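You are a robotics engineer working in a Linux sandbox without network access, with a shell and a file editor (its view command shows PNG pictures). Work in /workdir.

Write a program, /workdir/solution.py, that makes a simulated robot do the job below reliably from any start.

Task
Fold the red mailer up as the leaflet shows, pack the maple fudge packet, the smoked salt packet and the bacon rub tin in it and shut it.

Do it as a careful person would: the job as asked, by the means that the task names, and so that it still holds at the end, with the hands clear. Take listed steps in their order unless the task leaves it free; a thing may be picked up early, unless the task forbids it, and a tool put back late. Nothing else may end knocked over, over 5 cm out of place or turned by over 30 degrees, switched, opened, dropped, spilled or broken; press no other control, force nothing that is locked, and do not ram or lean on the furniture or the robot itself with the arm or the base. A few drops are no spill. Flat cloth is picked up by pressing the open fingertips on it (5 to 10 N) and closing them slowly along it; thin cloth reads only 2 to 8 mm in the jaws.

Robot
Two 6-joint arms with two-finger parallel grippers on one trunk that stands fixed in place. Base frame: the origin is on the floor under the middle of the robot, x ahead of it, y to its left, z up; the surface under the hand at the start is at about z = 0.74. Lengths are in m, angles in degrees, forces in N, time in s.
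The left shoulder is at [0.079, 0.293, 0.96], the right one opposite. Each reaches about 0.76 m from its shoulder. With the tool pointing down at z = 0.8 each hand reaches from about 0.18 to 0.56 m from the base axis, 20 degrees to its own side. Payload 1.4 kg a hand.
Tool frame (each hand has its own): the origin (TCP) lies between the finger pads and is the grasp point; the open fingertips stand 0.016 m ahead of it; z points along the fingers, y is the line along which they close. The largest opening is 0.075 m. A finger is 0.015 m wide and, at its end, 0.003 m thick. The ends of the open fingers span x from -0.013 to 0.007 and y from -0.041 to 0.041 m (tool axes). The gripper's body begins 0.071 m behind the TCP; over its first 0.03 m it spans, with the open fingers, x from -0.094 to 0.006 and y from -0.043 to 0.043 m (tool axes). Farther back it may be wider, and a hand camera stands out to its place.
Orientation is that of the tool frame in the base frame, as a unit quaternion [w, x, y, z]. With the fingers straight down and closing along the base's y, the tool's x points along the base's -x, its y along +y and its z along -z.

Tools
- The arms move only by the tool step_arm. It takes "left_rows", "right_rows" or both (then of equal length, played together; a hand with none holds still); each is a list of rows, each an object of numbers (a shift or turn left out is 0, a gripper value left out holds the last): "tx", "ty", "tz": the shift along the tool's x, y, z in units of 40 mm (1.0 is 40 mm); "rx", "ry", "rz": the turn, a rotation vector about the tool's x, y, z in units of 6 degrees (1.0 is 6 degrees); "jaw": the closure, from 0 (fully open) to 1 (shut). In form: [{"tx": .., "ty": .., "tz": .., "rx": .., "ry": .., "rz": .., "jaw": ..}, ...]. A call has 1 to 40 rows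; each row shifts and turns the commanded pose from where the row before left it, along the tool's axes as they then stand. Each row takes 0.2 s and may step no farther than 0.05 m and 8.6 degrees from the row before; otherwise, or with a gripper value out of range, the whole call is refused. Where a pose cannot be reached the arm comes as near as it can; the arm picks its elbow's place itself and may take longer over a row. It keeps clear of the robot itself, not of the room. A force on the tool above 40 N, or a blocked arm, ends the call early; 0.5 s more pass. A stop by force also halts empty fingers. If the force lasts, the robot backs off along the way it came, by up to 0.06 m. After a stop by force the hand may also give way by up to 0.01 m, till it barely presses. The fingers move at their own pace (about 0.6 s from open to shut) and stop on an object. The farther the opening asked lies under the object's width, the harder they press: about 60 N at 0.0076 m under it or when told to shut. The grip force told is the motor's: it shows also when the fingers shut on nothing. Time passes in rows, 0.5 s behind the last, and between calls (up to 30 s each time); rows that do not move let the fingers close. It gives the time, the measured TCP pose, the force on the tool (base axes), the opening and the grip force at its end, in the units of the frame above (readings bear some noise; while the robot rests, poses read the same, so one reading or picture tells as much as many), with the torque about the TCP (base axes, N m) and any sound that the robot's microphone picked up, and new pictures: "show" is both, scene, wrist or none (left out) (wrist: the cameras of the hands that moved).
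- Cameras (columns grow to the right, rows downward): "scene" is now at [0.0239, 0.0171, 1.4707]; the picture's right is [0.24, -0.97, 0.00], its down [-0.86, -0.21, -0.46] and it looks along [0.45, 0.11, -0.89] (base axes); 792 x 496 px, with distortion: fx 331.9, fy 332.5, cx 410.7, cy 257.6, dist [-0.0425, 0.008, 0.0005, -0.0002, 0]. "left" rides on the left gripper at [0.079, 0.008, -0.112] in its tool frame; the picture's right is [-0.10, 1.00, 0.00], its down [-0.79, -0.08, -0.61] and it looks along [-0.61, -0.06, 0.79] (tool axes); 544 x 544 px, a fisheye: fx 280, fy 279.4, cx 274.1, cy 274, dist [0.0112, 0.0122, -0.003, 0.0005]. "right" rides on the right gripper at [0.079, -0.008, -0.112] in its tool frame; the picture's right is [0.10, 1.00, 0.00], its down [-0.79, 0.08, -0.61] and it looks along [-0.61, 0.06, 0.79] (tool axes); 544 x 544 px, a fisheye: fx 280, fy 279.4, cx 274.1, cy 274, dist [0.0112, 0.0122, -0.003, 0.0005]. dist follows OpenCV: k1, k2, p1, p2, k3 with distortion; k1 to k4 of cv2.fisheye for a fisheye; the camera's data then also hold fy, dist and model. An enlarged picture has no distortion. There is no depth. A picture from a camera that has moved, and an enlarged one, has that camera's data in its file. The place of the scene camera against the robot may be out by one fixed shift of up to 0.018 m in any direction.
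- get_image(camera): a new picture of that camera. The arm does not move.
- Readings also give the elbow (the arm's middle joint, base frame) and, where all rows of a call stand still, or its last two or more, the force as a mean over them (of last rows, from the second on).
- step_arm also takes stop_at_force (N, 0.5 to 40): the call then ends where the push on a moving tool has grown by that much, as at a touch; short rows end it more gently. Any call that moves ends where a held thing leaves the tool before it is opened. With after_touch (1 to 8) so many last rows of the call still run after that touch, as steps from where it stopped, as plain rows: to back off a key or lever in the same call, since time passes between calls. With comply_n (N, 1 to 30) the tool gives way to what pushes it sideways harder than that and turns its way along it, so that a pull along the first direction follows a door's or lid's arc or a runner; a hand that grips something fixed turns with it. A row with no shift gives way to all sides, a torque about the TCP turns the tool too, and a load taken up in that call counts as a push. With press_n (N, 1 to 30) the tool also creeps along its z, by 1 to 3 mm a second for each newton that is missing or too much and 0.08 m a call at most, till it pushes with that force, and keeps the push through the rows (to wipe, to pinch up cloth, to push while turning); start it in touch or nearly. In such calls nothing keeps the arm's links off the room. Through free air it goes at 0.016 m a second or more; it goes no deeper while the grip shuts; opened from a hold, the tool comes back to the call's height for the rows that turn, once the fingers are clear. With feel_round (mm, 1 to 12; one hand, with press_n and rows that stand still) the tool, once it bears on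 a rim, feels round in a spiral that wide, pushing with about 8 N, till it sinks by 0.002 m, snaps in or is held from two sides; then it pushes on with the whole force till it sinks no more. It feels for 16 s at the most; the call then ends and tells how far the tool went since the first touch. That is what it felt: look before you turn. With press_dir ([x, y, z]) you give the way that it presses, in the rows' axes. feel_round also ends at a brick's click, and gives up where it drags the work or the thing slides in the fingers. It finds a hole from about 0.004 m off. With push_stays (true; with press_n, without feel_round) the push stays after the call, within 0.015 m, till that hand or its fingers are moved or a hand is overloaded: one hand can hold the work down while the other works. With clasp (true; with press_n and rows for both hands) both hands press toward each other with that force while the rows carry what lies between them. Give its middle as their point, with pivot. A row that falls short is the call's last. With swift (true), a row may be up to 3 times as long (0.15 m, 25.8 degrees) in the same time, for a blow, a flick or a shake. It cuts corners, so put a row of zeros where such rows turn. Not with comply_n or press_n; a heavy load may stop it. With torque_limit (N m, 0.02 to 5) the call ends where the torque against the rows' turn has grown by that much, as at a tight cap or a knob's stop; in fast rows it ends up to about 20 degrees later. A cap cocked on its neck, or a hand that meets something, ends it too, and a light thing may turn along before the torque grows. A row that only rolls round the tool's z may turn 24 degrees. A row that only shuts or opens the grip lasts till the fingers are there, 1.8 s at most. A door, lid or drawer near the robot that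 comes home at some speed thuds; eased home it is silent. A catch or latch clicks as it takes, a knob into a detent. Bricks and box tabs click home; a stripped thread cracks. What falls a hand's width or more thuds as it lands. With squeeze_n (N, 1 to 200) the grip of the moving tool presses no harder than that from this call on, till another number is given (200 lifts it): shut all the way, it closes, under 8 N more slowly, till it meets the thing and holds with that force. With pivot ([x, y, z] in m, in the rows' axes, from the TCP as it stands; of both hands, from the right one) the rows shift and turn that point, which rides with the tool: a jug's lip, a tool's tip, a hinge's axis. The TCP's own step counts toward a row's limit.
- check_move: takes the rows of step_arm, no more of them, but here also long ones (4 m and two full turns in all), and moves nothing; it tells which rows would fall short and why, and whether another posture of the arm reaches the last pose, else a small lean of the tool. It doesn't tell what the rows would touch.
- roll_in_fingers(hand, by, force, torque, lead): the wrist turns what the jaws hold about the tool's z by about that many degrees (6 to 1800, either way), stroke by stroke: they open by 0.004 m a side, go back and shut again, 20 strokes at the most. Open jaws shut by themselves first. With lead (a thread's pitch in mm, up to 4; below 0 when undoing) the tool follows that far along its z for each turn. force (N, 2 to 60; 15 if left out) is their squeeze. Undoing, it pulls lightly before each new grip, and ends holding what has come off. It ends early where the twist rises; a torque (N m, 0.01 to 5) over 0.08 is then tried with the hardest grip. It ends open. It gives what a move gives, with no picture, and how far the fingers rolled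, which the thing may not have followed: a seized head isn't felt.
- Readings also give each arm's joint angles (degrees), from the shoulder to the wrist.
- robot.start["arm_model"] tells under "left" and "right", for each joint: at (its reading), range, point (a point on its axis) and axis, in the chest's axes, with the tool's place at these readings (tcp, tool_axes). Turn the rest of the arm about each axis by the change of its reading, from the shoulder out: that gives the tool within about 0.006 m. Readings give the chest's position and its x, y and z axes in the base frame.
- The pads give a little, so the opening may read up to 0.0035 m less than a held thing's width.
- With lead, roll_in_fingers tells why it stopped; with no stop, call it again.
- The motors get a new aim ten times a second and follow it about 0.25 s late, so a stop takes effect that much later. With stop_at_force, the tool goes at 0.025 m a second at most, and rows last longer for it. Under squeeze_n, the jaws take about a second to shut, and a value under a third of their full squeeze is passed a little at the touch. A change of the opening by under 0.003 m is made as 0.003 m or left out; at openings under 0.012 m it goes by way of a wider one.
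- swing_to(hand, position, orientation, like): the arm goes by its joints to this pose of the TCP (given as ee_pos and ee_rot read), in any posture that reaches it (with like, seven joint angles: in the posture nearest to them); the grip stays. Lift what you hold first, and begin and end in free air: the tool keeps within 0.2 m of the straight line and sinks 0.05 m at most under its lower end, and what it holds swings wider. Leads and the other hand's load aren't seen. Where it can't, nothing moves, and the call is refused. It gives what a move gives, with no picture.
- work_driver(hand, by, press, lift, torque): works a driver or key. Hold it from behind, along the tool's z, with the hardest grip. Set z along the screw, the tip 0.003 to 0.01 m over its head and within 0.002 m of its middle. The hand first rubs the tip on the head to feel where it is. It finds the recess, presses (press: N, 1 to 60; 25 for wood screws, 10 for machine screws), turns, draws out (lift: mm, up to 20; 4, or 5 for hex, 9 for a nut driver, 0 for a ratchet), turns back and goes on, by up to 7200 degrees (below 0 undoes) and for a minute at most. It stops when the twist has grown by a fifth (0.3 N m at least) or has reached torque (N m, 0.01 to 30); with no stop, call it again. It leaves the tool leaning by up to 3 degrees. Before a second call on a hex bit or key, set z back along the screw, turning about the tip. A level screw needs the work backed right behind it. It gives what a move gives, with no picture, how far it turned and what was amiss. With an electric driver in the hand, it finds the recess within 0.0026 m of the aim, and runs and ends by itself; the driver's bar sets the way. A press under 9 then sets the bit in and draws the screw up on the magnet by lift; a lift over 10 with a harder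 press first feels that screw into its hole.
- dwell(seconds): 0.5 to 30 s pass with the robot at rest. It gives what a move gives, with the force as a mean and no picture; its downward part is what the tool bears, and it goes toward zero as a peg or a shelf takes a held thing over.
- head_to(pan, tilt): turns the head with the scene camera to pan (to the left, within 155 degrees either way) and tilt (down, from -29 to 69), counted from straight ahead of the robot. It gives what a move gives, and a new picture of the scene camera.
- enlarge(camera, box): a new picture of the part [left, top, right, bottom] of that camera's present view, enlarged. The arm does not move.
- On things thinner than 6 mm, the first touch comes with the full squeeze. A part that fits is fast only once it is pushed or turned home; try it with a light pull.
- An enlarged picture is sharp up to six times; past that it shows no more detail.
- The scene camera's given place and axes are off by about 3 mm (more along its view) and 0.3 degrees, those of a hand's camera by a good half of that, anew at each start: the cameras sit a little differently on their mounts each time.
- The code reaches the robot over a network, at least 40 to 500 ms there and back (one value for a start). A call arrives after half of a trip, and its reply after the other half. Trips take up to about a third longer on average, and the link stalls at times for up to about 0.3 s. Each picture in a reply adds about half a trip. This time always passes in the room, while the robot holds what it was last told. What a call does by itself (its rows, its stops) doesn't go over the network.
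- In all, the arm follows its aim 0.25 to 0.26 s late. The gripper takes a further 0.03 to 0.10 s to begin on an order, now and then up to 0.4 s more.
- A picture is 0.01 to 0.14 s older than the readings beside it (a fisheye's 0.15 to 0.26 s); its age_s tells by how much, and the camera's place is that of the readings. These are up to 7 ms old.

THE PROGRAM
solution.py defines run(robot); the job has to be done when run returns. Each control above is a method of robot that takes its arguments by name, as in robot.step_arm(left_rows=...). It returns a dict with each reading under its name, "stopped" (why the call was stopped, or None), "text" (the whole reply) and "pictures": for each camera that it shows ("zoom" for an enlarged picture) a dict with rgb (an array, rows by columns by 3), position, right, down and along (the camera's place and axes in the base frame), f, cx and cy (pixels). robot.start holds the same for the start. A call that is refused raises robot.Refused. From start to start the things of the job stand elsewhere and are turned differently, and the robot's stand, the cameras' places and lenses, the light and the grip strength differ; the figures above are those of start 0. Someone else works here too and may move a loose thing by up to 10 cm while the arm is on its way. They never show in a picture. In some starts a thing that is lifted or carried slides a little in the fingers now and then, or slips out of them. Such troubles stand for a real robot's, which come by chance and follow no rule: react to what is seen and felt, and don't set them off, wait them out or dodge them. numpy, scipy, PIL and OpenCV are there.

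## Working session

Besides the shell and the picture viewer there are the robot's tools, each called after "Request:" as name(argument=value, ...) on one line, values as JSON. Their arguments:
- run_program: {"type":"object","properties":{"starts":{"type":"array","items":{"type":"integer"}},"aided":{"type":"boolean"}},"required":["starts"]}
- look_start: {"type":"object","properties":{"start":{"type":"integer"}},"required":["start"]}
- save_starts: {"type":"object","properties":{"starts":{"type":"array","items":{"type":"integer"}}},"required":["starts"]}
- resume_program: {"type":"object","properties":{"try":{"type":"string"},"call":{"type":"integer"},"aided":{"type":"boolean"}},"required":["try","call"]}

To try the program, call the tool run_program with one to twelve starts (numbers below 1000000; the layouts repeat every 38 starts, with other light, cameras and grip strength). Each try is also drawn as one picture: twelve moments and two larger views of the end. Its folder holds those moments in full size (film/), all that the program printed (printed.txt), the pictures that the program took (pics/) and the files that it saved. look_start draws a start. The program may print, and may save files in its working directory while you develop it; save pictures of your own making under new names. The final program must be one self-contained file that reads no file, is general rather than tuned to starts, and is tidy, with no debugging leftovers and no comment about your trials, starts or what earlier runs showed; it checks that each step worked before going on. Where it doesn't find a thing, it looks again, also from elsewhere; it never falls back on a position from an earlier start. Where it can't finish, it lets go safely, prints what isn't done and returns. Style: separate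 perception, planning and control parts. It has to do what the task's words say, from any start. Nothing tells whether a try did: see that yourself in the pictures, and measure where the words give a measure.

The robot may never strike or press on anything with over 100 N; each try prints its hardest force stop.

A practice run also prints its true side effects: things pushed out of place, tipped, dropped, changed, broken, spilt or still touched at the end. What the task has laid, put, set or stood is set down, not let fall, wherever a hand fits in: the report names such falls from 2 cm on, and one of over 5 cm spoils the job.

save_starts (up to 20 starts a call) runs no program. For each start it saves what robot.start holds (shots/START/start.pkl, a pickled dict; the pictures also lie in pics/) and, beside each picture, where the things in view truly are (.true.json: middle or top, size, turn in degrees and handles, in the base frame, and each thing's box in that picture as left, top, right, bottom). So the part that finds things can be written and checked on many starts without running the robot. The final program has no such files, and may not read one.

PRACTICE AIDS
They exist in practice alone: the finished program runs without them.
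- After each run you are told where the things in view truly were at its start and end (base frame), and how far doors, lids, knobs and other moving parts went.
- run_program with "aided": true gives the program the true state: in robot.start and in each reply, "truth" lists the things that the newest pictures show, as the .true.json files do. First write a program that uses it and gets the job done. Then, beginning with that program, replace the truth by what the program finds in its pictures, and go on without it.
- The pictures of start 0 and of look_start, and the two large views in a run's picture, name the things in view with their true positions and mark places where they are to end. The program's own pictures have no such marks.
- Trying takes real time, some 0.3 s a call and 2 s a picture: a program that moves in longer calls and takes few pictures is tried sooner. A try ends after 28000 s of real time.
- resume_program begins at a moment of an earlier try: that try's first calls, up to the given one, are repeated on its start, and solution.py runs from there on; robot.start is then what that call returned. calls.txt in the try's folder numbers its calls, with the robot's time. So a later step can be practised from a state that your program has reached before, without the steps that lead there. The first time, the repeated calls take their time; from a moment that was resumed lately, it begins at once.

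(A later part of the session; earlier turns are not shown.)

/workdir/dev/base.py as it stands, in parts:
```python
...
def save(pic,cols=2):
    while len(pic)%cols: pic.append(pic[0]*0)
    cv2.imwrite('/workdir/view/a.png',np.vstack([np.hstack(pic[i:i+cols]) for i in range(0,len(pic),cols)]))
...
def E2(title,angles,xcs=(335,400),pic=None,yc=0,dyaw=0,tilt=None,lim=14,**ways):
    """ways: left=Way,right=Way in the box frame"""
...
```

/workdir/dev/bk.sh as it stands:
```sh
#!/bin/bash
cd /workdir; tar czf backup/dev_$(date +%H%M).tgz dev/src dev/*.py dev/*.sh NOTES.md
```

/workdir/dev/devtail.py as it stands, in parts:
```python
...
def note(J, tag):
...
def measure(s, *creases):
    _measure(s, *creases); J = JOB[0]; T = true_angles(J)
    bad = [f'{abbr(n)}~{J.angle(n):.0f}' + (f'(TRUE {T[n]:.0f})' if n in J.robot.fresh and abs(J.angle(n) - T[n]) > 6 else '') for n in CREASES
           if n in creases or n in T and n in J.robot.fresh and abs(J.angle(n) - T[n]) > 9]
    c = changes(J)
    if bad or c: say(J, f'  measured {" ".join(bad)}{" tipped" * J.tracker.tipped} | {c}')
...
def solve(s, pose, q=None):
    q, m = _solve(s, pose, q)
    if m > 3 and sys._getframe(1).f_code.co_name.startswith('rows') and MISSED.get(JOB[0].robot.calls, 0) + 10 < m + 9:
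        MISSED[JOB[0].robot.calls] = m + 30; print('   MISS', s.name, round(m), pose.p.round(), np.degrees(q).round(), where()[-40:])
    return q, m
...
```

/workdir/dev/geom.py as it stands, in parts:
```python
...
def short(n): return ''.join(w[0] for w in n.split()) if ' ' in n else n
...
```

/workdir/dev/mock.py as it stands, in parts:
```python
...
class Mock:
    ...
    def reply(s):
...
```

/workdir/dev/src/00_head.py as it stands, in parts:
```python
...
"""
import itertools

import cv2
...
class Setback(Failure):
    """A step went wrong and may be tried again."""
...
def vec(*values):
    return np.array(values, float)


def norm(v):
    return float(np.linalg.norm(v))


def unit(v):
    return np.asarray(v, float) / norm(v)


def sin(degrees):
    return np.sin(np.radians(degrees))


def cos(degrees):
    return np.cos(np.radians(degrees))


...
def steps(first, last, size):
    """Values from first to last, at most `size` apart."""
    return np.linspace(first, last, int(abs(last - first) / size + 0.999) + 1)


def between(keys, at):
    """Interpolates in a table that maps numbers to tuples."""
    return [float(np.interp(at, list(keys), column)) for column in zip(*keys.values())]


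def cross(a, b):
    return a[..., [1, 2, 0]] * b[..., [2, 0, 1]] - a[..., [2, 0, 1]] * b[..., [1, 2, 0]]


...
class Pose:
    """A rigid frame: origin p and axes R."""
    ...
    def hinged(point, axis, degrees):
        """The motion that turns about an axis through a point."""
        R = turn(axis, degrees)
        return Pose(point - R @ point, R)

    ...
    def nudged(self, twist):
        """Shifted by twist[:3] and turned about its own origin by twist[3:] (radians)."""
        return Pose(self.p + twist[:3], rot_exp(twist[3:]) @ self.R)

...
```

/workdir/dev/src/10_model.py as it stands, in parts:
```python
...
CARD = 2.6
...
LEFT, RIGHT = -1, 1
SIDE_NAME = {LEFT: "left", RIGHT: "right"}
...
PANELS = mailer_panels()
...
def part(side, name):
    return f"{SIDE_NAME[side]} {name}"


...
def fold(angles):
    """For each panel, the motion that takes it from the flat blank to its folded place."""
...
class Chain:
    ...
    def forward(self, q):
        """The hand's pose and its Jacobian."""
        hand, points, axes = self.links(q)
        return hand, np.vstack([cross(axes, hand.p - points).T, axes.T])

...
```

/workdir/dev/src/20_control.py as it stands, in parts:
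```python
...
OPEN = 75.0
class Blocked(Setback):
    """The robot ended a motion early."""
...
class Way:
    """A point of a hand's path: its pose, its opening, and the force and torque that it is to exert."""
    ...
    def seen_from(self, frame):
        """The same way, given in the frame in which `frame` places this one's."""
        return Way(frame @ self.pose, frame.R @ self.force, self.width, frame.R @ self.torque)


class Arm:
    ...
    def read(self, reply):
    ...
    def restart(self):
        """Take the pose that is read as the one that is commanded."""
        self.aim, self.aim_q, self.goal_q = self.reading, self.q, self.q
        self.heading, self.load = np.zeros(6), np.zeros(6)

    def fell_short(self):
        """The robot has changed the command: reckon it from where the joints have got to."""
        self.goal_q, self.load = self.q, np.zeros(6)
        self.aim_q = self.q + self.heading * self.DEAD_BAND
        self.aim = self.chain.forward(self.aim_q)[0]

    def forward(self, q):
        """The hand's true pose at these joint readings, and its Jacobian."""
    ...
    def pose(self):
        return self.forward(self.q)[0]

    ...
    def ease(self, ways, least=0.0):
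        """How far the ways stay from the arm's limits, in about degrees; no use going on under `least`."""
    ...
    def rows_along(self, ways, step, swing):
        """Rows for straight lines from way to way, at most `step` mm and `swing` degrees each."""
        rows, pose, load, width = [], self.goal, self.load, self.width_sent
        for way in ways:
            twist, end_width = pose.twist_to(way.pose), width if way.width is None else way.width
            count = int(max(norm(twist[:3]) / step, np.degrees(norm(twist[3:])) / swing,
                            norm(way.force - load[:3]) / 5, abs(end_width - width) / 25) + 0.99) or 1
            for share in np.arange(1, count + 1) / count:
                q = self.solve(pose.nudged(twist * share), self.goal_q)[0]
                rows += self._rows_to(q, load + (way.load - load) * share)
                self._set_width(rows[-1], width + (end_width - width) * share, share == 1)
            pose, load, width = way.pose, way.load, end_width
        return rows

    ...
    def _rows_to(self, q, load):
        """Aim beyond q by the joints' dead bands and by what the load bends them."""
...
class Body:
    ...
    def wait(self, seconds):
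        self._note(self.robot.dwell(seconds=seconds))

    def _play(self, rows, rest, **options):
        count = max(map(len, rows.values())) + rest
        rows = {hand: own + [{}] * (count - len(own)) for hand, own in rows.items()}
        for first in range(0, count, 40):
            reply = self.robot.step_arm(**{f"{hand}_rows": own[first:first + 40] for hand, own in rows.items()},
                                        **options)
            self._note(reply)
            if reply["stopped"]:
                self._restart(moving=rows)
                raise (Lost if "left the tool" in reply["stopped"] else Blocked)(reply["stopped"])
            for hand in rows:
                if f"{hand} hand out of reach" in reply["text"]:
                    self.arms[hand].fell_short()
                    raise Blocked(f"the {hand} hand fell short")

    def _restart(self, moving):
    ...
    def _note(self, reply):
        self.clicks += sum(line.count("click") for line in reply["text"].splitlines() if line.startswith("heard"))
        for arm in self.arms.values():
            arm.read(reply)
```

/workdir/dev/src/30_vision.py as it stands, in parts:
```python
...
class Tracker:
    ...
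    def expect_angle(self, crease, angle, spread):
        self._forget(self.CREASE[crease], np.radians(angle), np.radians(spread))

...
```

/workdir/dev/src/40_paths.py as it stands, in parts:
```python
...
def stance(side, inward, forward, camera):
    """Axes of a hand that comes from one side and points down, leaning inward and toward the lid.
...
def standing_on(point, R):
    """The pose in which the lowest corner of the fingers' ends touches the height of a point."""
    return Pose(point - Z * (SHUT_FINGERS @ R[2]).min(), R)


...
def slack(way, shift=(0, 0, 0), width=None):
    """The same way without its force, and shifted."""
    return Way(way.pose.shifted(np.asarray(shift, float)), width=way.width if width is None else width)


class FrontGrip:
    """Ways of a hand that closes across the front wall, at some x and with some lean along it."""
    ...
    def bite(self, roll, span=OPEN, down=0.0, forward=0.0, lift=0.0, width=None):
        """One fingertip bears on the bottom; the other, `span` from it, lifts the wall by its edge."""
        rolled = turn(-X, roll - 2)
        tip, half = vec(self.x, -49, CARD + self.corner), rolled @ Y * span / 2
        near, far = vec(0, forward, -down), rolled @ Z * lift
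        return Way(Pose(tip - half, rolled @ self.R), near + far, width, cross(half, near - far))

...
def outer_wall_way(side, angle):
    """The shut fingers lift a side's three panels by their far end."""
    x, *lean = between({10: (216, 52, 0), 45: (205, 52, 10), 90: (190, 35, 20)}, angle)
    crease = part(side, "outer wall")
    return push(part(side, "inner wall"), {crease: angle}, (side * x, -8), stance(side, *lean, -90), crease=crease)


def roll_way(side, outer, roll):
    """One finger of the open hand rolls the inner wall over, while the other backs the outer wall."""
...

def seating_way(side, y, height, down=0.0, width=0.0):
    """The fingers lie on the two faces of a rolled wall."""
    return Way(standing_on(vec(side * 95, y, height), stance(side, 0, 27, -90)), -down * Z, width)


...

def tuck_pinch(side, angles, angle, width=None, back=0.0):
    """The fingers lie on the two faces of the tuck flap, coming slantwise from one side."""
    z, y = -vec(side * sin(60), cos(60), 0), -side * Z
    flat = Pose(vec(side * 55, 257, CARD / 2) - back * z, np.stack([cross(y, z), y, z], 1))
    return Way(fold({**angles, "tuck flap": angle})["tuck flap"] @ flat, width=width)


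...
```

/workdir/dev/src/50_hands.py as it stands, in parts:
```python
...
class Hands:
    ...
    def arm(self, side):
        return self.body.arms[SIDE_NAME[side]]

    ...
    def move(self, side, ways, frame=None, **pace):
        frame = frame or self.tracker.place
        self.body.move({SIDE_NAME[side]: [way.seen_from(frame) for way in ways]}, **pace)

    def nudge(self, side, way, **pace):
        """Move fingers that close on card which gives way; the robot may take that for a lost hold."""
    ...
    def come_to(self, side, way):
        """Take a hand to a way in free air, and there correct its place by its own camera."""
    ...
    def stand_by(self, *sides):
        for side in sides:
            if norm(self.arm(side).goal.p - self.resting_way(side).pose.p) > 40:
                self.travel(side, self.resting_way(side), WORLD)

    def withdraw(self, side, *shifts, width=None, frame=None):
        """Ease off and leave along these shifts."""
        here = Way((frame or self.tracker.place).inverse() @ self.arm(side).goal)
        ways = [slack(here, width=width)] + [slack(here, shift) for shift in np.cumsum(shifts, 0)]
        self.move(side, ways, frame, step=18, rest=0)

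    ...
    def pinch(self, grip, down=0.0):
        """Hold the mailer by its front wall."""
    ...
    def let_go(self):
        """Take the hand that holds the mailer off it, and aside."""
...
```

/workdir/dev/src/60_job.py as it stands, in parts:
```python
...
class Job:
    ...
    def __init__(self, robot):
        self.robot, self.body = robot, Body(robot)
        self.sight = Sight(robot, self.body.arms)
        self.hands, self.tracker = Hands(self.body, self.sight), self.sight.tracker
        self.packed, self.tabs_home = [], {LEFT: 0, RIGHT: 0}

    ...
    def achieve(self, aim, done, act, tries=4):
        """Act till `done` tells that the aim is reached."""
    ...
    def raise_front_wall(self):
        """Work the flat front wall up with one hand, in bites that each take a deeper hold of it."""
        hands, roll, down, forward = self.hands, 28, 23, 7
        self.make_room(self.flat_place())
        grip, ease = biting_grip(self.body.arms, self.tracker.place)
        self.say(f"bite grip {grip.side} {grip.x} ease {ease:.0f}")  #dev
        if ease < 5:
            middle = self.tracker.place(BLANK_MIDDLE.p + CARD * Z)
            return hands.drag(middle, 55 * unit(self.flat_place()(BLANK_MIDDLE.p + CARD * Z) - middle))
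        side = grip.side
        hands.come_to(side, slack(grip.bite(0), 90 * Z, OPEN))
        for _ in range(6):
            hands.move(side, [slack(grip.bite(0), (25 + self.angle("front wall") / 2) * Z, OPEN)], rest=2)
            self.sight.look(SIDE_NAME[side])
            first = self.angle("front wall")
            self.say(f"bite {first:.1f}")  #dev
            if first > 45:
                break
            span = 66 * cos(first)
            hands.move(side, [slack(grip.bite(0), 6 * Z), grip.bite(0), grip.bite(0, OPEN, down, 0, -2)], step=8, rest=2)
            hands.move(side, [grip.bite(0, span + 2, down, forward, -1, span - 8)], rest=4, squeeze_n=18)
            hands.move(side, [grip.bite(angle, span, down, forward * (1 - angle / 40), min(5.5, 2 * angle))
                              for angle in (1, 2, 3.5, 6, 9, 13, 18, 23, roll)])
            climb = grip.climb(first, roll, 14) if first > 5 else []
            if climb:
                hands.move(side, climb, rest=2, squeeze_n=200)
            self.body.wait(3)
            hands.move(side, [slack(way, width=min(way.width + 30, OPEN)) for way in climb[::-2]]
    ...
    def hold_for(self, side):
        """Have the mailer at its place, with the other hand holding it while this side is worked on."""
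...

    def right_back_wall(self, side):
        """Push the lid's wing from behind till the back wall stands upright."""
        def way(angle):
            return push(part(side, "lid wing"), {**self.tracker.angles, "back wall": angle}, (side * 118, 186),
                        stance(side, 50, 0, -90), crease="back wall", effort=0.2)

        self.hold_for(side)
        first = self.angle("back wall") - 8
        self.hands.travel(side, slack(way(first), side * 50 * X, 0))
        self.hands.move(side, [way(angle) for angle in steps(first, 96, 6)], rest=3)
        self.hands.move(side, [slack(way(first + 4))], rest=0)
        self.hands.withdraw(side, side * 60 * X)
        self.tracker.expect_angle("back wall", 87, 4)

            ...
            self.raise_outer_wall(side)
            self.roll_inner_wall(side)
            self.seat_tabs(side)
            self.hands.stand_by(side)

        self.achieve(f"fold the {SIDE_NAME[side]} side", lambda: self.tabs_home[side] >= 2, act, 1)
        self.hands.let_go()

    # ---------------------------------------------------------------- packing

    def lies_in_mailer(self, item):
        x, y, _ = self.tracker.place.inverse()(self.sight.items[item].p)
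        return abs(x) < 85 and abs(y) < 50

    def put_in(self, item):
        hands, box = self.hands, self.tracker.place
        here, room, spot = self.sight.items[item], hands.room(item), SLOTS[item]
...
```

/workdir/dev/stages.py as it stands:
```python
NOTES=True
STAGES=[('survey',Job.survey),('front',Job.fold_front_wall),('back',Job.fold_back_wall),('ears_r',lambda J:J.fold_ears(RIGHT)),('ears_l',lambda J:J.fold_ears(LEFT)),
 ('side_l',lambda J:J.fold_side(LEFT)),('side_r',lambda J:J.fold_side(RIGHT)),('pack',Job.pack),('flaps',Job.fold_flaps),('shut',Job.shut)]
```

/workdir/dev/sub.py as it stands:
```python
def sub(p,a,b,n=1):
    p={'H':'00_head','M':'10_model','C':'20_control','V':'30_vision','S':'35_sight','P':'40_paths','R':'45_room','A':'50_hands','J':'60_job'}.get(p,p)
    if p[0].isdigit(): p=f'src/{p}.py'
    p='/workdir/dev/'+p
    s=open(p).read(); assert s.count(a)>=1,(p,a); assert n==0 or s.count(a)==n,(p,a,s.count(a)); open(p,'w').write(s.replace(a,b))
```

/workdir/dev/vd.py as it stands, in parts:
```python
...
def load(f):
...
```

```bash
cd /workdir/dev; ls; cat geom.py | head -80; cat mock.py | head -80
```

```text
base.py
bk.sh
build.sh
c1.py
c2.py
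c3.py
c4.py
c5.py
c6.py
c7.py
ctl0.py
d1.py
d2.py
d3.py
devtail.py
e1.py
e2.py
e3.py
f1.py
f2.py
f3.py
fit0.py
g1.py
geo.py
geom.py
k1.py
k10.py
k11.py
k2.py
k3.py
k4.py
k5.py
k6.py
k7.py
k8.py
k9.py
lg.sh
lib0.py
mk0.sh
mock.py
o1.txt
o2.txt
old
opt.py
rect.py
res.pkl
sheet.py
src
stages.py
sub.py
summ.py
t1.py
t2.py
top.py
v1.py
v2.py
v3.py
v4.py
vd.py
x1.py
x2.py
x3.py
x4.py
# offline clearance tool; exec'd after the source parts
from scipy.spatial import cKDTree, ConvexHull
def hull_pts(V,ds=5):
    V=np.array(V,float);h=ConvexHull(V);o=[]
    for a,b,c in V[h.simplices]:
        n=int(max(norm(b-a),norm(c-a),norm(c-b))/ds)+1
        i,j=np.mgrid[0:n+1,0:n+1];m=i+j<=n;o.append(a+np.outer(i[m]/n,b-a)+np.outer(j[m]/n,c-a))
    P=np.vstack(o);return P[np.unique((P/ (ds*.7)).round().astype(int),axis=0,return_index=True)[1]]
def boxv(x,y,z): return [(a,b,c) for a in x for b in y for c in z]
_lv=[(0,-5.5,3),(-27,-28,7),(-60,-56,19),(-84,-92,25)]
_FV=[[(x,y,z) for z,x0,t in _lv[i:i+2] for x in (x0,6.5) for y in (0,t)] for i in range(3)]
_F=np.vstack([hull_pts(v,3 if i==0 else 5) for i,v in enumerate(_FV)])
_cyl=[(-44+30*cos(a),30*sin(a),z) for a in range(0,360,30) for z in (-116,-216)]
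_BV=[boxv((-94,6),(-43,43),(-116,-87)),_cyl,boxv((-14,76),(-10,10),(-143,-133)),boxv((74,104),(-16,16),(-155,-124))]
_B=np.vstack([hull_pts(v,7) for v in _BV])
def hand_cloud(T,w):
    return T(np.vstack([(_F+[0,w/2,0])*[1,s,1] for s in(1,-1)])),T(_B)
def sph(c,r,n=150):
    i=np.arange(n)+.5;p=np.arccos(1-2*i/n);t=np.pi*(1+5**.5)*i;return c+r*np.c_[np.cos(t)*np.sin(p),np.sin(t)*np.sin(p),np.cos(p)]
def arm_cloud(ch,q):
    T,P,A=ch.links(q);o=[]
    for a,b,r in ((P[4],P[4]+30*A[4]*np.sign((P[4]-P[5])@A[4]),36),(P[1],P[2],40),(P[2],P[3],36),(P[3],P[4],36),(P[4],P[5],34)):
        for s in np.linspace(0,1,int(norm(b-a)/20)+2): o.append(sph(a+(b-a)*s,r,60))
    return np.vstack(o)
def panel_dist(P,name,M):
    L=M.inverse()(P);O=PANELS[name].outline[:,:2];a=O;b=np.roll(O,-1,0);d=b-a
    t=np.clip(((L[:,None,:2]-a)*d).sum(2)/(d*d).sum(1),0,1);e=np.linalg.norm(L[:,None,:2]-a-t[...,None]*d,axis=2).min(1)
    ins=(((a[:,1]>L[:,None,1])!=(b[:,1]>L[:,None,1]))&(L[:,None,0]<a[:,0]+(L[:,None,1]-a[:,1])*d[:,0]/(d[:,1]+1e-9))).sum(1)%2==1
    return np.hypot(e*~ins,L[:,2]-1.3)-1.3
def short(n): return ''.join(w[0] for w in n.split()) if ' ' in n else n
def clear(arms,qs,ws,box,angles,tipfree=22):
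    """returns dict of clearances"""
    o={};cl={};al={};M=fold(angles)
    for h,q in qs.items():
        ch=arms[h].chain;T=ch.forward(q)[0];F,B=hand_cloud(T,ws[h]);A=arm_cloud(ch,q);cl[h]=np.vstack([F,B,A]);al[h]=A
        far=np.vstack([F[T.inverse()(F)[:,2]<-tipfree],B,A]);o[h[0]+':table']=far[:,2].min()
        near=far[(far[:,2]<260)&(np.abs(far[:,:2]-box.p[:2]).max(1)<330)]
        for n in PANELS:
            Mn=box@M[n];c=Mn(PANELS[n].outline);m=((near>c.min(0)-25)&(near<c.max(0)+25)).all(1)
            if m.any(): o[h[0]+':'+short(n)]=panel_dist(near[m],n,Mn).min()
        o[h[0]+':lim']=np.degrees(np.minimum(q-ch.limits[:,0],ch.limits[:,1]-q)).min()
    if len(cl)==2:
        d=lambda a,b:cKDTree(a).query(b,distance_upper_bound=150)[0].min()
        o['hands']=d(cl['left'],cl['right']); o['arms']=d(al['left'],al['right'])-55
    return o
def draw(arms,qs,ws,box,angles,title='',views=((-25,35),(90,5)),size=330,scale=.62):
    M=fold(angles);ims=[]
    for az,el in views:
        f=vec(cos(el)*cos(az),cos(el)*sin(az),-sin(el));r=unit(cross(f,Z));d=cross(f,r);c=box.p+[0,0,110]
        pr=lambda P:np.c_[(P-c)@r*scale+size/2,(P-c)@d*scale+size/2];items=[]
        for n,p in PANELS.items():
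            P=(box@M[n])(p.outline);k=.55+.45*abs((box@M[n]).R[:,2]@unit(vec(-.4,.3,.8)));items.append(((P@f).mean()+(300 if P[:,2].max()<4 else 0),pr(P),(50*k,50*k,230*k)))
        for h,q in qs.items():
            ch=arms[h].chain;T,Pj,_=ch.links(q);col=(150,90,40) if h=='left' else (40,130,60)
            for V in [(np.array(v)+[0,ws[h]/2,0])*[1,s,1] for v in _FV for s in(1,-1)]+_BV:
                P=T(V);items.append(((P@f).mean(),cv2.convexHull(pr(P).astype('f4'))[:,0],col))
            for i in(2,3,4):
                P=np.vstack([sph(Pj[i],35,40),sph(Pj[i+1],35,40)]);items.append(((P@f).mean(),cv2.convexHull(pr(P).astype('f4'))[:,0],tuple(x+70 for x in col)))
        im=np.full((size,size,3),235,np.uint8)
        for _,u,col in sorted(items,key=lambda t:-t[0]):
            u=u.round().astype(np.int32);cv2.fillPoly(im,[u],col);cv2.polylines(im,[u],True,(0,0,0))
        ims.append(im)
    im=np.hstack(ims);cv2.putText(im,title,(3,14),0,.5,(0,0,0));return im
"""kinematic dry run: the world does what the program expects.  python mock.py layouts..."""
import sys,glob,pickle,json,time,traceback
for _f in sorted(glob.glob('/workdir/dev/src/*.py')): exec(compile(open(_f).read(),_f,'exec'))
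np.set_printoptions(precision=0,suppress=True,linewidth=200)
def truth_of(n):
    o={}
    for f in glob.glob(f'/workdir/shots/{n}/pics/*.true.json'):
        j=json.load(open(f))
        for t in (j if isinstance(j,list) else j['things']): o[t['name']]=t
    return o
VERB=len(sys.argv)==2
def where(): return '>'.join(f.name for f in traceback.extract_stack() if f.name not in('achieve','__init__') and (hasattr(Job,f.name) or hasattr(Hands,f.name)))[-50:]
class Mock:
    def __init__(s,n): s.start=pickle.load(open(f'/workdir/shots/{n}/start.pkl','rb'));s.T=truth_of(n);s.clock=0;s.calls=0;s.held={};s.low=(99,'')
    def reply(s):
        r=dict(stopped=None,text='');w=where();s.calls+=1
        for h,a in J.body.arms.items():
            p=a.chain.forward(a.goal_q)[0]@Pose(-16*Z);x,y,z,ww=Rotation.from_matrix(p.R).as_quat()
            r[f'{h}_ee_pos']=(p.p+740*Z)/1000;r[f'{h}_ee_rot']=[ww,x,y,z];q=np.zeros(7);q[Chain.JOINTS]=np.degrees(a.goal_q);r[f'{h}_joint angles']=q
            wd=max(a.width_sent,2.2)
            for i,pl in J.sight.items.items():
                if a.width_sent<1 and 'pick_up' in w and norm(pl.p-a.goal.p)<25: s.held[h]=i
            if a.width_sent>1: s.held.pop(h,None)
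            if h in s.held: wd=s.held[h].width-1.5
            r[f'{h}_width']=wd/1000;r[f'{h}_contact_force']=[0,0,0]
            if a.load[2]<-9 and 'seat_tabs' in w and a.name!=SIDE_NAME[J.hands.holder]: r['text']='heard click click'
        return r
    def step_arm(s,**k):
        s.clock+=.2*max(len(k.get('left_rows',[])),len(k.get('right_rows',[])))+.8;return s.reply()
    def dwell(s,seconds): s.clock+=seconds;return s.reply()
    def head_to(s,**k): pass
def say(J,t):
    if VERB or t.startswith(('park','carried','bite grip','drag')): print(f'[{J.robot.calls} {J.robot.clock:.0f}s]',t)
Job.say=say;Job.note=lambda J,t:None
_solve=Arm.solve;MISSED={}
def solve(s,pose,q=None):
    q,m=_solve(s,pose,q)
    if m>3 and sys._getframe(1).f_code.co_name.startswith('rows') and m>MISSED.get(where(),0)+10: MISSED[where()]=m;print('   MISS',s.name,round(m),pose.p.round(),np.degrees(q).round(),where())
    return q,m
Arm.solve=solve
def find_mailer(s,creases=(),anywhere=False):
    m=J.robot.T['red mailer'];s.overview=Picture('scene',J.robot.start['pictures']['scene']);tr=s.tracker
    tr.expect_place(Pose.flat(m['centre'][0]*1000,m['centre'][1]*1000,m['yaw']),5,2)
    a={h:Arm(h,J.robot.start) for h in HANDS};t=Tracker(a);t.restore(tr.snapshot());t.fit(s.overview)
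    s.table=Table(s.overview,t.spheres(),mailer_mask(BENCH,s.overview.pose.p,t.panel_places()))
    for i in ITEMS:
        m=J.robot.T.get(i.name)
        s.items[i]=Pose.flat(m['centre'][0]*1000,m['centre'][1]*1000,m['yaw']) if m else Pose.flat(450,-400+130*ITEMS.index(i)*0+800*(i is FUDGE),0)
    return True
Sight.find_mailer=find_mailer;Sight.map_table=lambda s:None
for f in('picture','look','measure','close_up'): setattr(Sight,f,lambda s,*a,**k:None)
Sight.find_item=Sight.check_item=lambda s,*a,**k:True
_drag=Hands.drag
def drag(s,point,shift,*a):
    say(J,f'drag {point} by {shift}');_drag(s,point,shift,*a)
    if point[2]<5: P=s.tracker.place;s.tracker.expect_place(P.shifted(shift),5,2)
    for i,p in s.sight.items.items():
        if norm((p.p-point)[:2])<5: s.sight.items[i]=p.shifted(shift)
Hands.drag=drag
try: exec(open('/workdir/dev/mock_extra.py').read())
except FileNotFoundError: pass
exec(open('/workdir/dev/stages.py').read())
for n in sys.argv[1:]:
    print('####',n);J=Job(Mock(n));t=time.time();MISSED.clear()
    try:
        for name,f in STAGES: f(J)
    except Failure as e: print('FAILURE',e)
    except Exception: traceback.print_exc(file=sys.stdout)
    print(f'end {J.robot.calls} calls {J.robot.clock:.0f}s cpu {time.time()-t:.0f}')
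```

```bash
cd /workdir/runs; grep -h -B2 STOPPED 052_start*/log.txt | grep -v 'held thing\|^--\|~~~\|journey' | cut -c1-210; grep -h -i "force stop\|hardest" 052_start*/printed.txt | head
```

```text
[219 457s]   outer up: low=88 liw=4 lerr[6. 1. 5.]
[221 461s]   half rolled: low=84 lwt=91 liw=14 lerr[-2. -6. -3.]
[241 484s]   pinched 8.8:  lerr[4. 6. 3.]
While trying to fold the left side: the left hand fell short
   STOPPED 246 fold_side>back_off>stand_by>travel>travel stopped in row 11 (left hand): the force on the tool passed its limit  [2.2, -0.9, 1.4] [-0.6, 2.9, 2.7]
   STOPPED 247 fold_side>back_off>stand_by>travel>travel>move stopped in row 15 (right hand): the arm was blocked; the commanded pos [1.0, -0.8, 0.1] [-1.4, -1.5, 2.5]
[10 9s] park maple fudge packet [404. 280.   0.] 131 -> [428. 352.   0.] 180
[54 90s] bite -0.8
[61 106s] bite 2.8
   STOPPED 63 fold_front_wall>raise_front_wall>move>move stopped in row 2 (right hand): the force on the tool passed its limit  [2.1, 1.3, 0.8] [-1.5, -1.4, 7.6]
[38 64s] bite grip -1 -32 ease 23
[42 72s] bite 0.3
   STOPPED 45 fold_front_wall>raise_front_wall>move>move stopped in row 10 (left hand): the force on the tool passed its limit  [0.1, 0.5, 1.9] [0.9, 0.6, -0.1]
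[56 93s] bite 4.5
[63 108s] bite 12.7
   STOPPED 65 fold_front_wall>raise_front_wall>move>move stopped in row 3 (left hand): the force on the tool passed its limit a [-2.9, 2.1, 5.5] [-0.7, 0.3, 0.2]
[72 118s] bite grip -1 -32 ease 22
[76 126s] bite 12.2
[104 240s]   overbent: fw=142 lfe=-9 rfe=-9 at[ 413.    3. -111.    2.]
[107 252s]   measured  | fw=93 lfe=-2 rfe=-2 at[ 400.    0. -111.    0.]
   STOPPED 110 fold_back_wall>start_back_wall>press>move>move stopped in row 11 (left hand): the force on the tool passed its limit  [-0.3, 0.0, -0.3] [0.2, -1.0, 0.5]
[38 65s] bite -0.4
[45 82s] bite 9.5
   STOPPED 47 fold_front_wall>raise_front_wall>move>move stopped in row 2 (right hand): the force on the tool passed its limit  [0.1, -2.1, -0.8] [0.3, -1.5, 5.1]
[262 580s]   pinched 8.5: bw=82 lerr[5. 4. 1.] rerr[ 8. -9. -5.]
While trying to fold the left side: the left hand fell short
   STOPPED 266 fold_side>back_off>withdraw>move>move stopped in row 3 (left hand): the force on the tool passed its limit a [-2.0, 0.9, 5.5] [0.0, -0.2, 0.0]
```

```bash
cd /workdir/dev; cat > k12.py <<'EOF'
exec(open('/workdir/dev/base.py').read())
HG={s:FrontGrip(s,s*50,32,s) for s in(-1,1)}
def lid_pinch(side,A,lean,x,y,width=None,back=0,fw=0):
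    z=-unit(vec(side*sin(lean),cos(lean),0));yv=-side*Z
    flat=Pose(vec(side*x,y,CARD/2)-back*z,np.stack([cross(yv,z),yv,z],1))
    return Way(fold(A)['lid']@flat,width=width)
base={'front wall':88,'left front ear':95,'right front ear':95,'left back ear':95,'right back ear':95}
for side in(RIGHT,LEFT):
 for lean,x,y in ((50,65,150),(60,65,150),(70,65,150),(60,65,165),(80,65,165)):
  s=f'{side} {lean} {x} {y}: '
  for xc in (335,380,420):
    box=Pose.flat(xc,0,-90);e=[]
    for bw,l,w,b,F in((77,7,50,85,0),(77,7,2,0,0),(97,-20,2,0,7)):
        A={**base,'back wall':bw,'lid':l};wy=lid_pinch(side,A,lean,x,y,w,b);wy.force=-F*Y
        e.append(ARMS[SIDE_NAME[side]].ease([wy.seen_from(box)],-99))
    s+=f' [{xc}] {np.round(e)}'
  print(s)
pic=[]
A={**base,'back wall':97,'lid':-20};o=HG[-1].pinch(88,10);o.width=2
E2('pinch',A,xcs=(380,),pic=pic,right=lid_pinch(1,A,60,65,150,2),left=o)
# top press
B={**base,'back wall':88,'lid':-5,'right outer wall':90,'right wall top':80,'right inner wall':100,'right front ear':90,'right back ear':90}
for cam in (0,-90):
  for inward,fwd in ((0,20),(-4,20),(0,10),(5,15)):
    for y in (-25,0,25):
      w=Way(standing_on(vec(93,y,67),stance(1,inward,fwd,cam)),-22*Z,0)
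      E2(f'top cam{cam} {inward} {fwd} y{y}',B,xcs=(335,380,420),right=w)
E2('top',B,xcs=(380,),pic=pic,right=Way(standing_on(vec(93,0,67),stance(1,0,20,0)),-22*Z,0),left=o)
save(pic,1)
EOF
python k12.py
```

```text
1 50 65 150:  [335] [26.  9.  9.] [380] [26. 11. 11.] [420] [25. 13. 12.]
1 60 65 150:  [335] [20.  8.  7.] [380] [20. 10. 10.] [420] [20. 12. 11.]
1 70 65 150:  [335] [11.  3.  2.] [380] [11.  6.  4.] [420] [11.  7.  6.]
1 60 65 165:  [335] [20.  8.  8.] [380] [20. 10. 10.] [420] [20. 12. 11.]
1 80 65 165:  [335] [   2. -113. -143.] [380] [   2.  -75. -100.] [420] [  1. -47. -69.]
-1 50 65 150:  [335] [26.  9.  9.] [380] [26. 11. 11.] [420] [25. 13. 12.]
-1 60 65 150:  [335] [20.  8.  8.] [380] [20. 10. 10.] [420] [20. 12. 11.]
-1 70 65 150:  [335] [11.  3.  2.] [380] [11.  6.  4.] [420] [11.  8.  7.]
-1 60 65 165:  [335] [20.  8.  8.] [380] [20. 10. 10.] [420] [20. 12. 11.]
-1 80 65 165:  [335] [   2. -111. -141.] [380] [  2. -73. -99.] [420] [  1. -45. -68.]
pinch:  [380] r10 l17 r:lid=-0 r:rlw=-0 l:fw=-0 l:lfe=10
top cam0 0 20 y-25:  [335] r21 r:row=13 r:rwt=11 r:riw=11  [380] r23 r:row=13 r:rwt=11 r:riw=11  [420] r24 r:row=13 r:rwt=11 r:riw=11
top cam0 0 20 y0:  [335] r23 r:row=13 r:rwt=11 r:riw=11  [380] r23 r:row=13 r:rwt=11 r:riw=11  [420] r24 r:row=13 r:rwt=11 r:riw=11
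top cam0 0 20 y25:  [335] r23 r:row=13 r:rwt=11 r:riw=11  [380] r24 r:row=13 r:rwt=11 r:riw=11  [420] r25 r:row=13 r:rwt=11 r:riw=11
top cam0 -4 20 y-25:  [335] r19 r:row=13 r:rwt=12 r:riw=12  [380] r19 r:row=13 r:rwt=12 r:riw=12  [420] r19 r:row=13 r:rwt=12 r:riw=12
top cam0 -4 20 y0:  [335] r19 r:row=13 r:rwt=12 r:riw=12  [380] r19 r:row=13 r:rwt=12 r:riw=12  [420] r19 r:row=13 r:rwt=12 r:riw=12
top cam0 -4 20 y25:  [335] r19 r:row=13 r:rwt=12 r:riw=12  [380] r19 r:row=13 r:rwt=12 r:riw=12  [420] r19 r:row=13 r:rwt=12 r:riw=12
top cam0 0 10 y-25:  [335] r29 r:row=13 r:rwt=12 r:riw=12  [380] r30 r:row=13 r:rwt=12 r:riw=12  [420] r30 r:row=13 r:rwt=12 r:riw=12
top cam0 0 10 y0:  [335] r30 r:row=13 r:rwt=12 r:riw=12  [380] r30 r:row=13 r:rwt=12 r:riw=12  [420] r30 r:row=13 r:rwt=12 r:riw=12
top cam0 0 10 y25:  [335] r30 r:tf=9 r:row=13 r:rwt=12 r:riw=12  [380] r30 r:tf=8 r:row=13 r:rwt=12 r:riw=12  [420] r30 r:tf=6 r:row=13 r:rwt=12 r:riw=12
top cam0 5 15 y-25:  [335] r21 r:row=13 r:rwt=13 r:riw=13  [380] r29 r:row=13 r:rwt=13 r:riw=13  [420] r30 r:row=13 r:rwt=13 r:riw=13
top cam0 5 15 y0:  [335] r25 r:row=13 r:rwt=13 r:riw=13  [380] r30 r:row=13 r:rwt=13 r:riw=13  [420] r30 r:row=13 r:rwt=13 r:riw=13
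top cam0 5 15 y25:  [335] r30 r:row=13 r:rwt=13 r:riw=13  [380] r30 r:row=13 r:rwt=13 r:riw=13  [420] r30 r:row=13 r:rwt=13 r:riw=13
top cam-90 0 20 y-25:  [335] r5 r:row=14 r:rwt=13 r:riw=13  [380] r26 r:row=14 r:rwt=13 r:riw=13  [420] r30 r:row=14 r:rwt=13 r:riw=13
top cam-90 0 20 y0:  [335] r16 r:tf=13 r:row=14 r:rwt=13 r:riw=13  [380] r30 r:tf=13 r:row=14 r:rwt=13 r:riw=13  [420] r30 r:tf=13 r:row=14 r:rwt=13 r:riw=13
top cam-90 0 20 y25:  [335] r28 r:lid=-1 r:tf=-1 r:row=14 r:rwt=13 r:riw=13 r:rlw=-1  [380] r30 r:lid=-1 r:tf=-1 r:row=14 r:rwt=13 r:riw=13 r:rlw=-1  [420] r30 r:lid=-1 r:tf=-1 r:row=14 r:rwt=13 r:riw=13 r:rlw=-1
top cam-90 -4 20 y-25:  [335] r5 r:rwt=13 r:riw=13  [380] r26 r:rwt=13 r:riw=13  [420] r30 r:rwt=13 r:riw=13
top cam-90 -4 20 y0:  [335] r16 r:lid=13 r:tf=12 r:rwt=13 r:riw=13  [380] r30 r:lid=13 r:tf=12 r:rwt=13 r:riw=13  [420] r30 r:lid=13 r:tf=12 r:rwt=13 r:riw=13
top cam-90 -4 20 y25:  [335] r28 r:lid=-1 r:tf=-1 r:rwt=13 r:riw=13 r:rlw=-0  [380] r30 r:lid=-1 r:tf=-1 r:rwt=13 r:riw=13 r:rlw=-0  [420] r30 r:lid=-1 r:tf=-1 r:rwt=13 r:riw=13 r:rlw=-0
top cam-90 0 10 y-25:  [335] r18 r:rwt=13 r:riw=13  [380] r30 r:rwt=13 r:riw=13  [420] r30 r:tf=14 r:rwt=13 r:riw=13
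top cam-90 0 10 y0:  [335] r29 r:lid=-1 r:tf=-1 r:rwt=13 r:riw=13 r:rlw=-1  [380] r30 r:lid=-1 r:tf=-1 r:rwt=13 r:riw=13 r:rlw=-1  [420] r30 r:lid=-1 r:tf=-1 r:rwt=13 r:riw=13 r:rlw=-1
top cam-90 0 10 y25:  [335] r30 r:lid=-1 r:tf=-1 r:rwt=13 r:riw=13 r:rlw=-1  [380] r30 r:lid=-1 r:tf=-1 r:rwt=13 r:riw=13 r:rlw=-1  [420] r30 r:lid=-1 r:tf=-1 r:rwt=13 r:riw=13 r:rlw=-1
top cam-90 5 15 y-25:  [335] r11 r:row=14 r:rwt=14 r:riw=14  [380] r30 r:row=14 r:rwt=14 r:riw=14  [420] r30 r:row=14 r:rwt=14 r:riw=14
top cam-90 5 15 y0:  [335] r22 r:lid=4 r:tf=3 r:row=14 r:rwt=14 r:riw=14 r:rlw=8  [380] r30 r:lid=4 r:tf=3 r:row=14 r:rwt=14 r:riw=14 r:rlw=8  [420] r30 r:lid=4 r:tf=3 r:row=14 r:rwt=14 r:riw=14 r:rlw=8
top cam-90 5 15 y25:  [335] r30 r:lid=-1 r:tf=-1 r:row=14 r:rwt=14 r:riw=14 r:rlw=-1  [380] r30 r:lid=-1 r:tf=-1 r:row=14 r:rwt=14 r:riw=14 r:rlw=-1  [420] r30 r:lid=-1 r:tf=-1 r:row=14 r:rwt=14 r:riw=14 r:rlw=-1
top:  [380] r23 l17 r:row=13 r:rwt=11 r:riw=11 l:fw=-0 l:lfe=10 hands=10 arms=-45
```

```bash
cd /workdir/runs; sed -n '238,250p' 052_start17/calls.txt | cut -c1-330; grep -rh "out of reach" */log.txt */printed.txt 2>/dev/null | cut -c1-400 | sort | uniq | head -5; ls | tail -22; grep -n "swing_to" -r ../dev/*.py ../dev/old 2>/dev/null | head -5
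```

```text
238 480.4 s step_arm
239 482.4 s step_arm
240 483.8 s step_arm
241 483.9 s enlarge
242 485.3 s step_arm
243 486.7 s step_arm
244 487.7 s step_arm
245 489.5 s step_arm
246 492.2 s step_arm
247 496.3 s step_arm
248 498.3 s step_arm
249 501.5 s step_arm
250 501.6 s enlarge
right hand out of reach, approached as far as the arm can: row 7 (row 7: the arm would meet the other arm; short by 0.017 m and 3.0 degrees)
038_start17
039_start17
040_start17
041_start17
042_start17
043_start17
044_start17
045_start17
046_start17
047_start17
048_start17
049_start17
050_start17
050_start8
051_start17
051_start8
052_start17
052_start20
052_start3
052_start34
052_start4
052_start9
../dev/x1.py:5:    r=J.robot.swing_to(hand='right',position=list((tool.p+TABLE_HEIGHT*Z)/1000),orientation=[q[3],q[0],q[1],q[2]]); J.body._note(r)
../dev/x2.py:5:    r=J.robot.swing_to(hand='right',position=list((tool.p+TABLE_HEIGHT*Z)/1000),orientation=[q[3],q[0],q[1],q[2]]); J.body._note(r)
```

```bash
cd /workdir/dev; ./bk.sh >/dev/null 2>&1; cat > ed1.py <<'EOF'
from sub import sub
# ---- control
sub('C','''    def fell_short(self):
        """The robot has changed the command: reckon it from where the joints have got to."""
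        self.goal_q, self.load = self.q, np.zeros(6)
        self.aim_q = self.q + self.heading * self.DEAD_BAND
        self.aim = self.chain.forward(self.aim_q)[0]

''','')
sub('C','''            count = int(max(norm(twist[:3]) / step, np.degrees(norm(twist[3:])) / swing,
                            norm(way.force - load[:3]) / 5, abs(end_width - width) / 25) + 0.99) or 1
            for share in np.arange(1, count + 1) / count:
                q = self.solve(pose.nudged(twist * share), self.goal_q)[0]
                rows += self._rows_to(q, load + (way.load - load) * share)
''','''            ramp = 2 if norm(load[:3]) < 1 and norm(way.force) > 9 else 1  # meet the work slowly
            count = int(max(norm(twist[:3]) / step, np.degrees(norm(twist[3:])) / swing,
                            ramp * norm(way.force - load[:3]) / 4.5, abs(end_width - width) / 25) + 0.99) or 1
            for share in np.arange(1, count + 1) / count:
                q = self.solve(pose.nudged(twist * share), self.goal_q)[0]
                rows += self._rows_to(q, load + (way.load - load) * share ** ramp)
''')
sub('C','''            for hand in rows:
                if f"{hand} hand out of reach" in reply["text"]:
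                    self.arms[hand].fell_short()
                    raise Blocked(f"the {hand} hand fell short")
''','''            short = [hand for hand in rows if f"{hand} hand out of reach" in reply["text"]]
            for hand in short:
                self._command_anew(hand, reply)
            if short:
                raise Blocked(f"the {short[0]} hand fell short")

    def _command_anew(self, hand, reply):
        """Where a hand fell short, the robot has changed its command: set that to the pose that is read."""
        self.arms[hand].restart()
        with contextlib.suppress(self.robot.Refused):
            self._note(self.robot.swing_to(hand=hand, position=reply[f"{hand}_ee_pos"],
                                           orientation=reply[f"{hand}_ee_rot"], like=reply[f"{hand}_joint angles"]))
''')
sub('H','import itertools\n','import contextlib\nimport itertools\n')
# ---- paths
sub('P','''def seating_way(side, y, height, down=0.0, width=0.0):
    """The fingers lie on the two faces of a rolled wall."""
    return Way(standing_on(vec(side * 95, y, height), stance(side, 0, 27, -90)), -down * Z, width)
''','''def squeezing_way(side, width, down=0.0):
    """The fingers lie on the two faces of a rolled wall."""
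    return Way(standing_on(vec(side * 95, -4, 16 - down / 3), stance(side, 0, 27, -90)), -down * Z, width)


def seating_way(side, y, down):
    """The ends of the shut fingers lie across the top of a rolled wall."""
    return Way(standing_on(vec(side * 93, y, 68), stance(side, 0, 15, 0)), -down * Z, 0)
''')
sub('P','''def tuck_pinch(side, angles, angle, width=None, back=0.0):
    """The fingers lie on the two faces of the tuck flap, coming slantwise from one side."""
    z, y = -vec(side * sin(60), cos(60), 0), -side * Z
    flat = Pose(vec(side * 55, 257, CARD / 2) - back * z, np.stack([cross(y, z), y, z], 1))
    return Way(fold({**angles, "tuck flap": angle})["tuck flap"] @ flat, width=width)
''','''def lid_pinch(side, name, angles, width=None, back=0.0, bend=0.0):
    """The fingers lie on the two faces of the lid or the tuck flap, coming slantwise from one side.

    They bend that panel's crease forward or backward with a share of its full torque.
    """
    x, y, lean = {"lid": (62, 185, 55), "tuck flap": (55, 257, 60)}[name]
    along, across = -vec(side * sin(lean), cos(lean), 0), -side * Z
    flat = Pose(vec(side * x, y, CARD / 2) - back * along, np.stack([cross(across, along), across, along], 1))
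    return Way(fold(angles)[name] @ flat, width=width, torque=bend * PANELS[name].torque * X)


def straightening_way(side, angles, effort):
    """The fingers pinch the lid and bend it backward, while they draw its crease forward."""
    way, force = lid_pinch(side, "lid", angles, bend=-effort), -5.5 * effort * Y
    crease = fold(angles)["lid"](PANELS["lid"].hinge) + way.pose.p[0] * X
    return Way(way.pose, force, None, way.torque + cross(crease - way.pose.p, force))
''')
# ---- job
sub('J','''        self.packed, self.tabs_home = [], {LEFT: 0, RIGHT: 0}''','''        self.tabs_home = {LEFT: 0, RIGHT: 0}''')
sub('J','''        hands, roll, down, forward = self.hands, 28, 23, 7''','''        hands, roll, down, forward = self.hands, 28, 21, 7''')
sub('J','''            hands.move(side, [slack(grip.bite(0), 6 * Z), grip.bite(0), grip.bite(0, OPEN, down, 0, -2)], step=8, rest=2)''',
'''            hands.move(side, [slack(grip.bite(0), 6 * Z), grip.bite(0), grip.bite(0, OPEN, down, 0, -2),
                              grip.bite(0, OPEN, down, forward / 2, -2)], step=8, rest=2)''')
s=open('src/60_job.py').read()
a=s.index('    def right_back_wall');b=s.index('    # ---------------------------------------------------------------- packing')
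s=s[:a]+'''    def straighten_lid(self, side):
        """Pinch the lid with its wing, right the back wall and lean the lid back."""
        hands = self.hands
        self.hold_for(side)
        stages = {0: (self.angle("back wall"), self.angle("lid")), 1: (97, LID_BACK)}

        def angles(share):
            return dict(zip(("back wall", "lid"), between(stages, share)))

        hands.come_to(side, lid_pinch(side, "lid", angles(0), 60, 110))
        hands.move(side, [lid_pinch(side, "lid", angles(0))], step=16)
        hands.nudge(side, lid_pinch(side, "lid", angles(0), 0), rest=3)
        if hands.arm(side).width < 1:
            raise Setback("the lid is not between the fingers")
        self.note("lid pinched")  #dev
        hands.move(side, [straightening_way(side, angles(share), share) for share in steps(0, 1, 0.2)], rest=2)
        self.note("lid bent")  #dev
        self.body.wait(3)
        hands.move(side, [straightening_way(side, angles(0.8), 0.4), lid_pinch(side, "lid", angles(0.55)),
                          lid_pinch(side, "lid", angles(0.55), 50)], rest=1)
        hands.move(side, [lid_pinch(side, "lid", angles(0.55), back=110)], step=20, rest=0)
        for name, angle in (("back wall", 88), ("lid", -7), (part(side, "lid wing"), 3)):
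            self.tracker.expect_angle(name, angle, 4)
        hands.stand_by(side)

    def lid_clears(self, side):
        """Whether the back wall is upright, and the lid's wing out of the way of this side's walls."""
        wing = part(side, "lid wing")
        self.sight.measure("back wall", "lid", wing)
        corners = fold(self.tracker.angles)[wing](PANELS[wing].outline)
        return self.angle("back wall") > 84 and corners[np.abs(corners[:, 0]) > 120, 1].min() > 56

    def side_angles(self, side):
        """The angle of a side's outer wall, and how far its inner wall is rolled against that."""
        return self.angle(part(side, "outer wall")), self.angle(part(side, "wall top")) + self.angle(part(side, "inner wall"))

    def expect_side(self, side, outer, roll, spread):
        for name, angle in (("outer wall", outer), ("wall top", roll / 2), ("inner wall", roll / 2)):
            self.tracker.expect_angle(part(side, name), angle, spread)

    def raise_outer_wall(self, side):
        """Tip the mailer so that a finger gets under the side's far end, and lift that upright."""
        hands, grip = self.hands, self.HOLDING_GRIPS[-side]
        floor = Way(standing_on(vec(side * 216, -8, 1.5), outer_wall_way(side, 0).pose.R), width=0)
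        hands.come_to(side, slack(floor, side * 45 * X + 45 * Z))
        hands.move(-side, [grip.pinch(86).seen_from(Pose.hinged(-side * 230 * X, -side * Y, 5))], rest=2)
        hands.move(side, [slack(floor, side * 42 * X + 10 * Z), slack(floor, side * 28 * X), floor], step=9)
        hands.move(-side, [grip.pinch(86), grip.pinch(86, 15)], step=8)
        self.note("wedged")  #dev
        hands.move(side, [outer_wall_way(side, angle) for angle in steps(14, 90, 8)], rest=2)
        self.note("outer up")  #dev

    def roll_side(self, side):
        """Raise a side, from flat or from where it has sprung back to, roll it over the ears and squeeze it."""
        hands, (outer, roll) = self.hands, self.side_angles(side)
        self.hold_for(side)
        if roll < 40:
            self.raise_outer_wall(side)
            roll = 0
        else:
            first = roll_way(side, outer, min(roll, 130))
            hands.come_to(side, slack(first, 70 * Z + side * 20 * X))
            hands.move(side, [slack(first, -12 * unit(first.force))]
                       + [roll_way(side, angle, min(roll, 100)) for angle in steps(outer, 90, 8)], step=9)
        self.expect_side(side, 50, 100, 20)
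        hands.move(side, [roll_way(side, 90, angle) for angle in steps(min(roll, 100), 100, 10)], step=9)
        self.note("half rolled")  #dev
        for angle in (115, 130, 145, 160, 175):
            hands.nudge(side, roll_way(side, 90, angle))
        self.note("rolled")  #dev
        hands.nudge(side, squeezing_way(side, 0), rest=8, squeeze_n=40)
        self.note(f"pinched {hands.arm(side).width:.1f}")  #dev
        if not 6.5 < hands.arm(side).width < 12:
            raise Setback("the wall is not rolled round the ears")
        if STROKE:  #dev
            hands.nudge(side, squeezing_way(side, 0), rest=3, squeeze_n=9)  #dev
            hands.nudge(side, squeezing_way(side, 0, 14), rest=2)  #dev
            hands.nudge(side, squeezing_way(side, 0), rest=0)  #dev
        hands.move(side, [squeezing_way(side, 18), squeezing_way(side, 44)], rest=2, squeeze_n=200)
        hands.withdraw(side, 85 * Z - 35 * Y)
        self.expect_side(side, 90, 180, 6)
        for wall in ("front", "back"):
            self.tracker.expect_angle(part(side, f"{wall} ear"), 90, 2)

    def seat_tabs(self, side, heard):
        """Press on the top of a rolled wall till the count of clicks is reached."""
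        hands = self.hands
        hands.let_go()
        hands.come_to(side, slack(seating_way(side, 0, 0), 45 * Z))
        for y in (0, -24, 24):
            touch = seating_way(side, y, 0)
            hands.move(side, [slack(touch, 10 * Z), touch, seating_way(side, y, 22)], step=10, rest=3)
            self.note(f"pressed {y} {self.body.clicks - heard}")  #dev
            hands.move(side, [touch, slack(touch, 12 * Z)], rest=0)
            if self.body.clicks >= heard:
                break
        hands.withdraw(side, 40 * Z)

    def fold_side(self, side):
        hands, heard = self.hands, self.body.clicks + 2
        self.achieve("straighten the lid", lambda: self.lid_clears(side), lambda: self.straighten_lid(side), 3)

        def is_rolled():
            self.sight.measure(*(part(side, name) for name in ("outer wall", "inner wall")))
            outer, roll = self.side_angles(side)
            return outer > 80 and roll > 165

        def act():
            if not is_rolled():
                self.roll_side(side)
            if self.body.clicks < heard:
                self.seat_tabs(side, heard)
            hands.stand_by(side)

        self.achieve(f"fold the {SIDE_NAME[side]} side", lambda: self.body.clicks >= heard, act, 3)
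        self.expect_side(side, 90, 180, 2)
        hands.let_go()

'''+s[b:]
open('src/60_job.py','w').write(s)
EOF
python ed1.py; grep -n "tabs" devtail.py src/*.py
```

```text
devtail.py:42:    J.sight.table = Table.__new__(Table); vars(J.sight.table).update(o['table']); J.tabs_home = o['tabs']
devtail.py:90:                     tabs=J.tabs_home, holder=J.hands.holder, grip=J.hands.grip is not None), open(f'c_{name}.pkl', 'wb'))
src/60_job.py:15:        self.tabs_home = {LEFT: 0, RIGHT: 0}
src/60_job.py:376:    def seat_tabs(self, side, heard):
src/60_job.py:403:                self.seat_tabs(side, heard)
```

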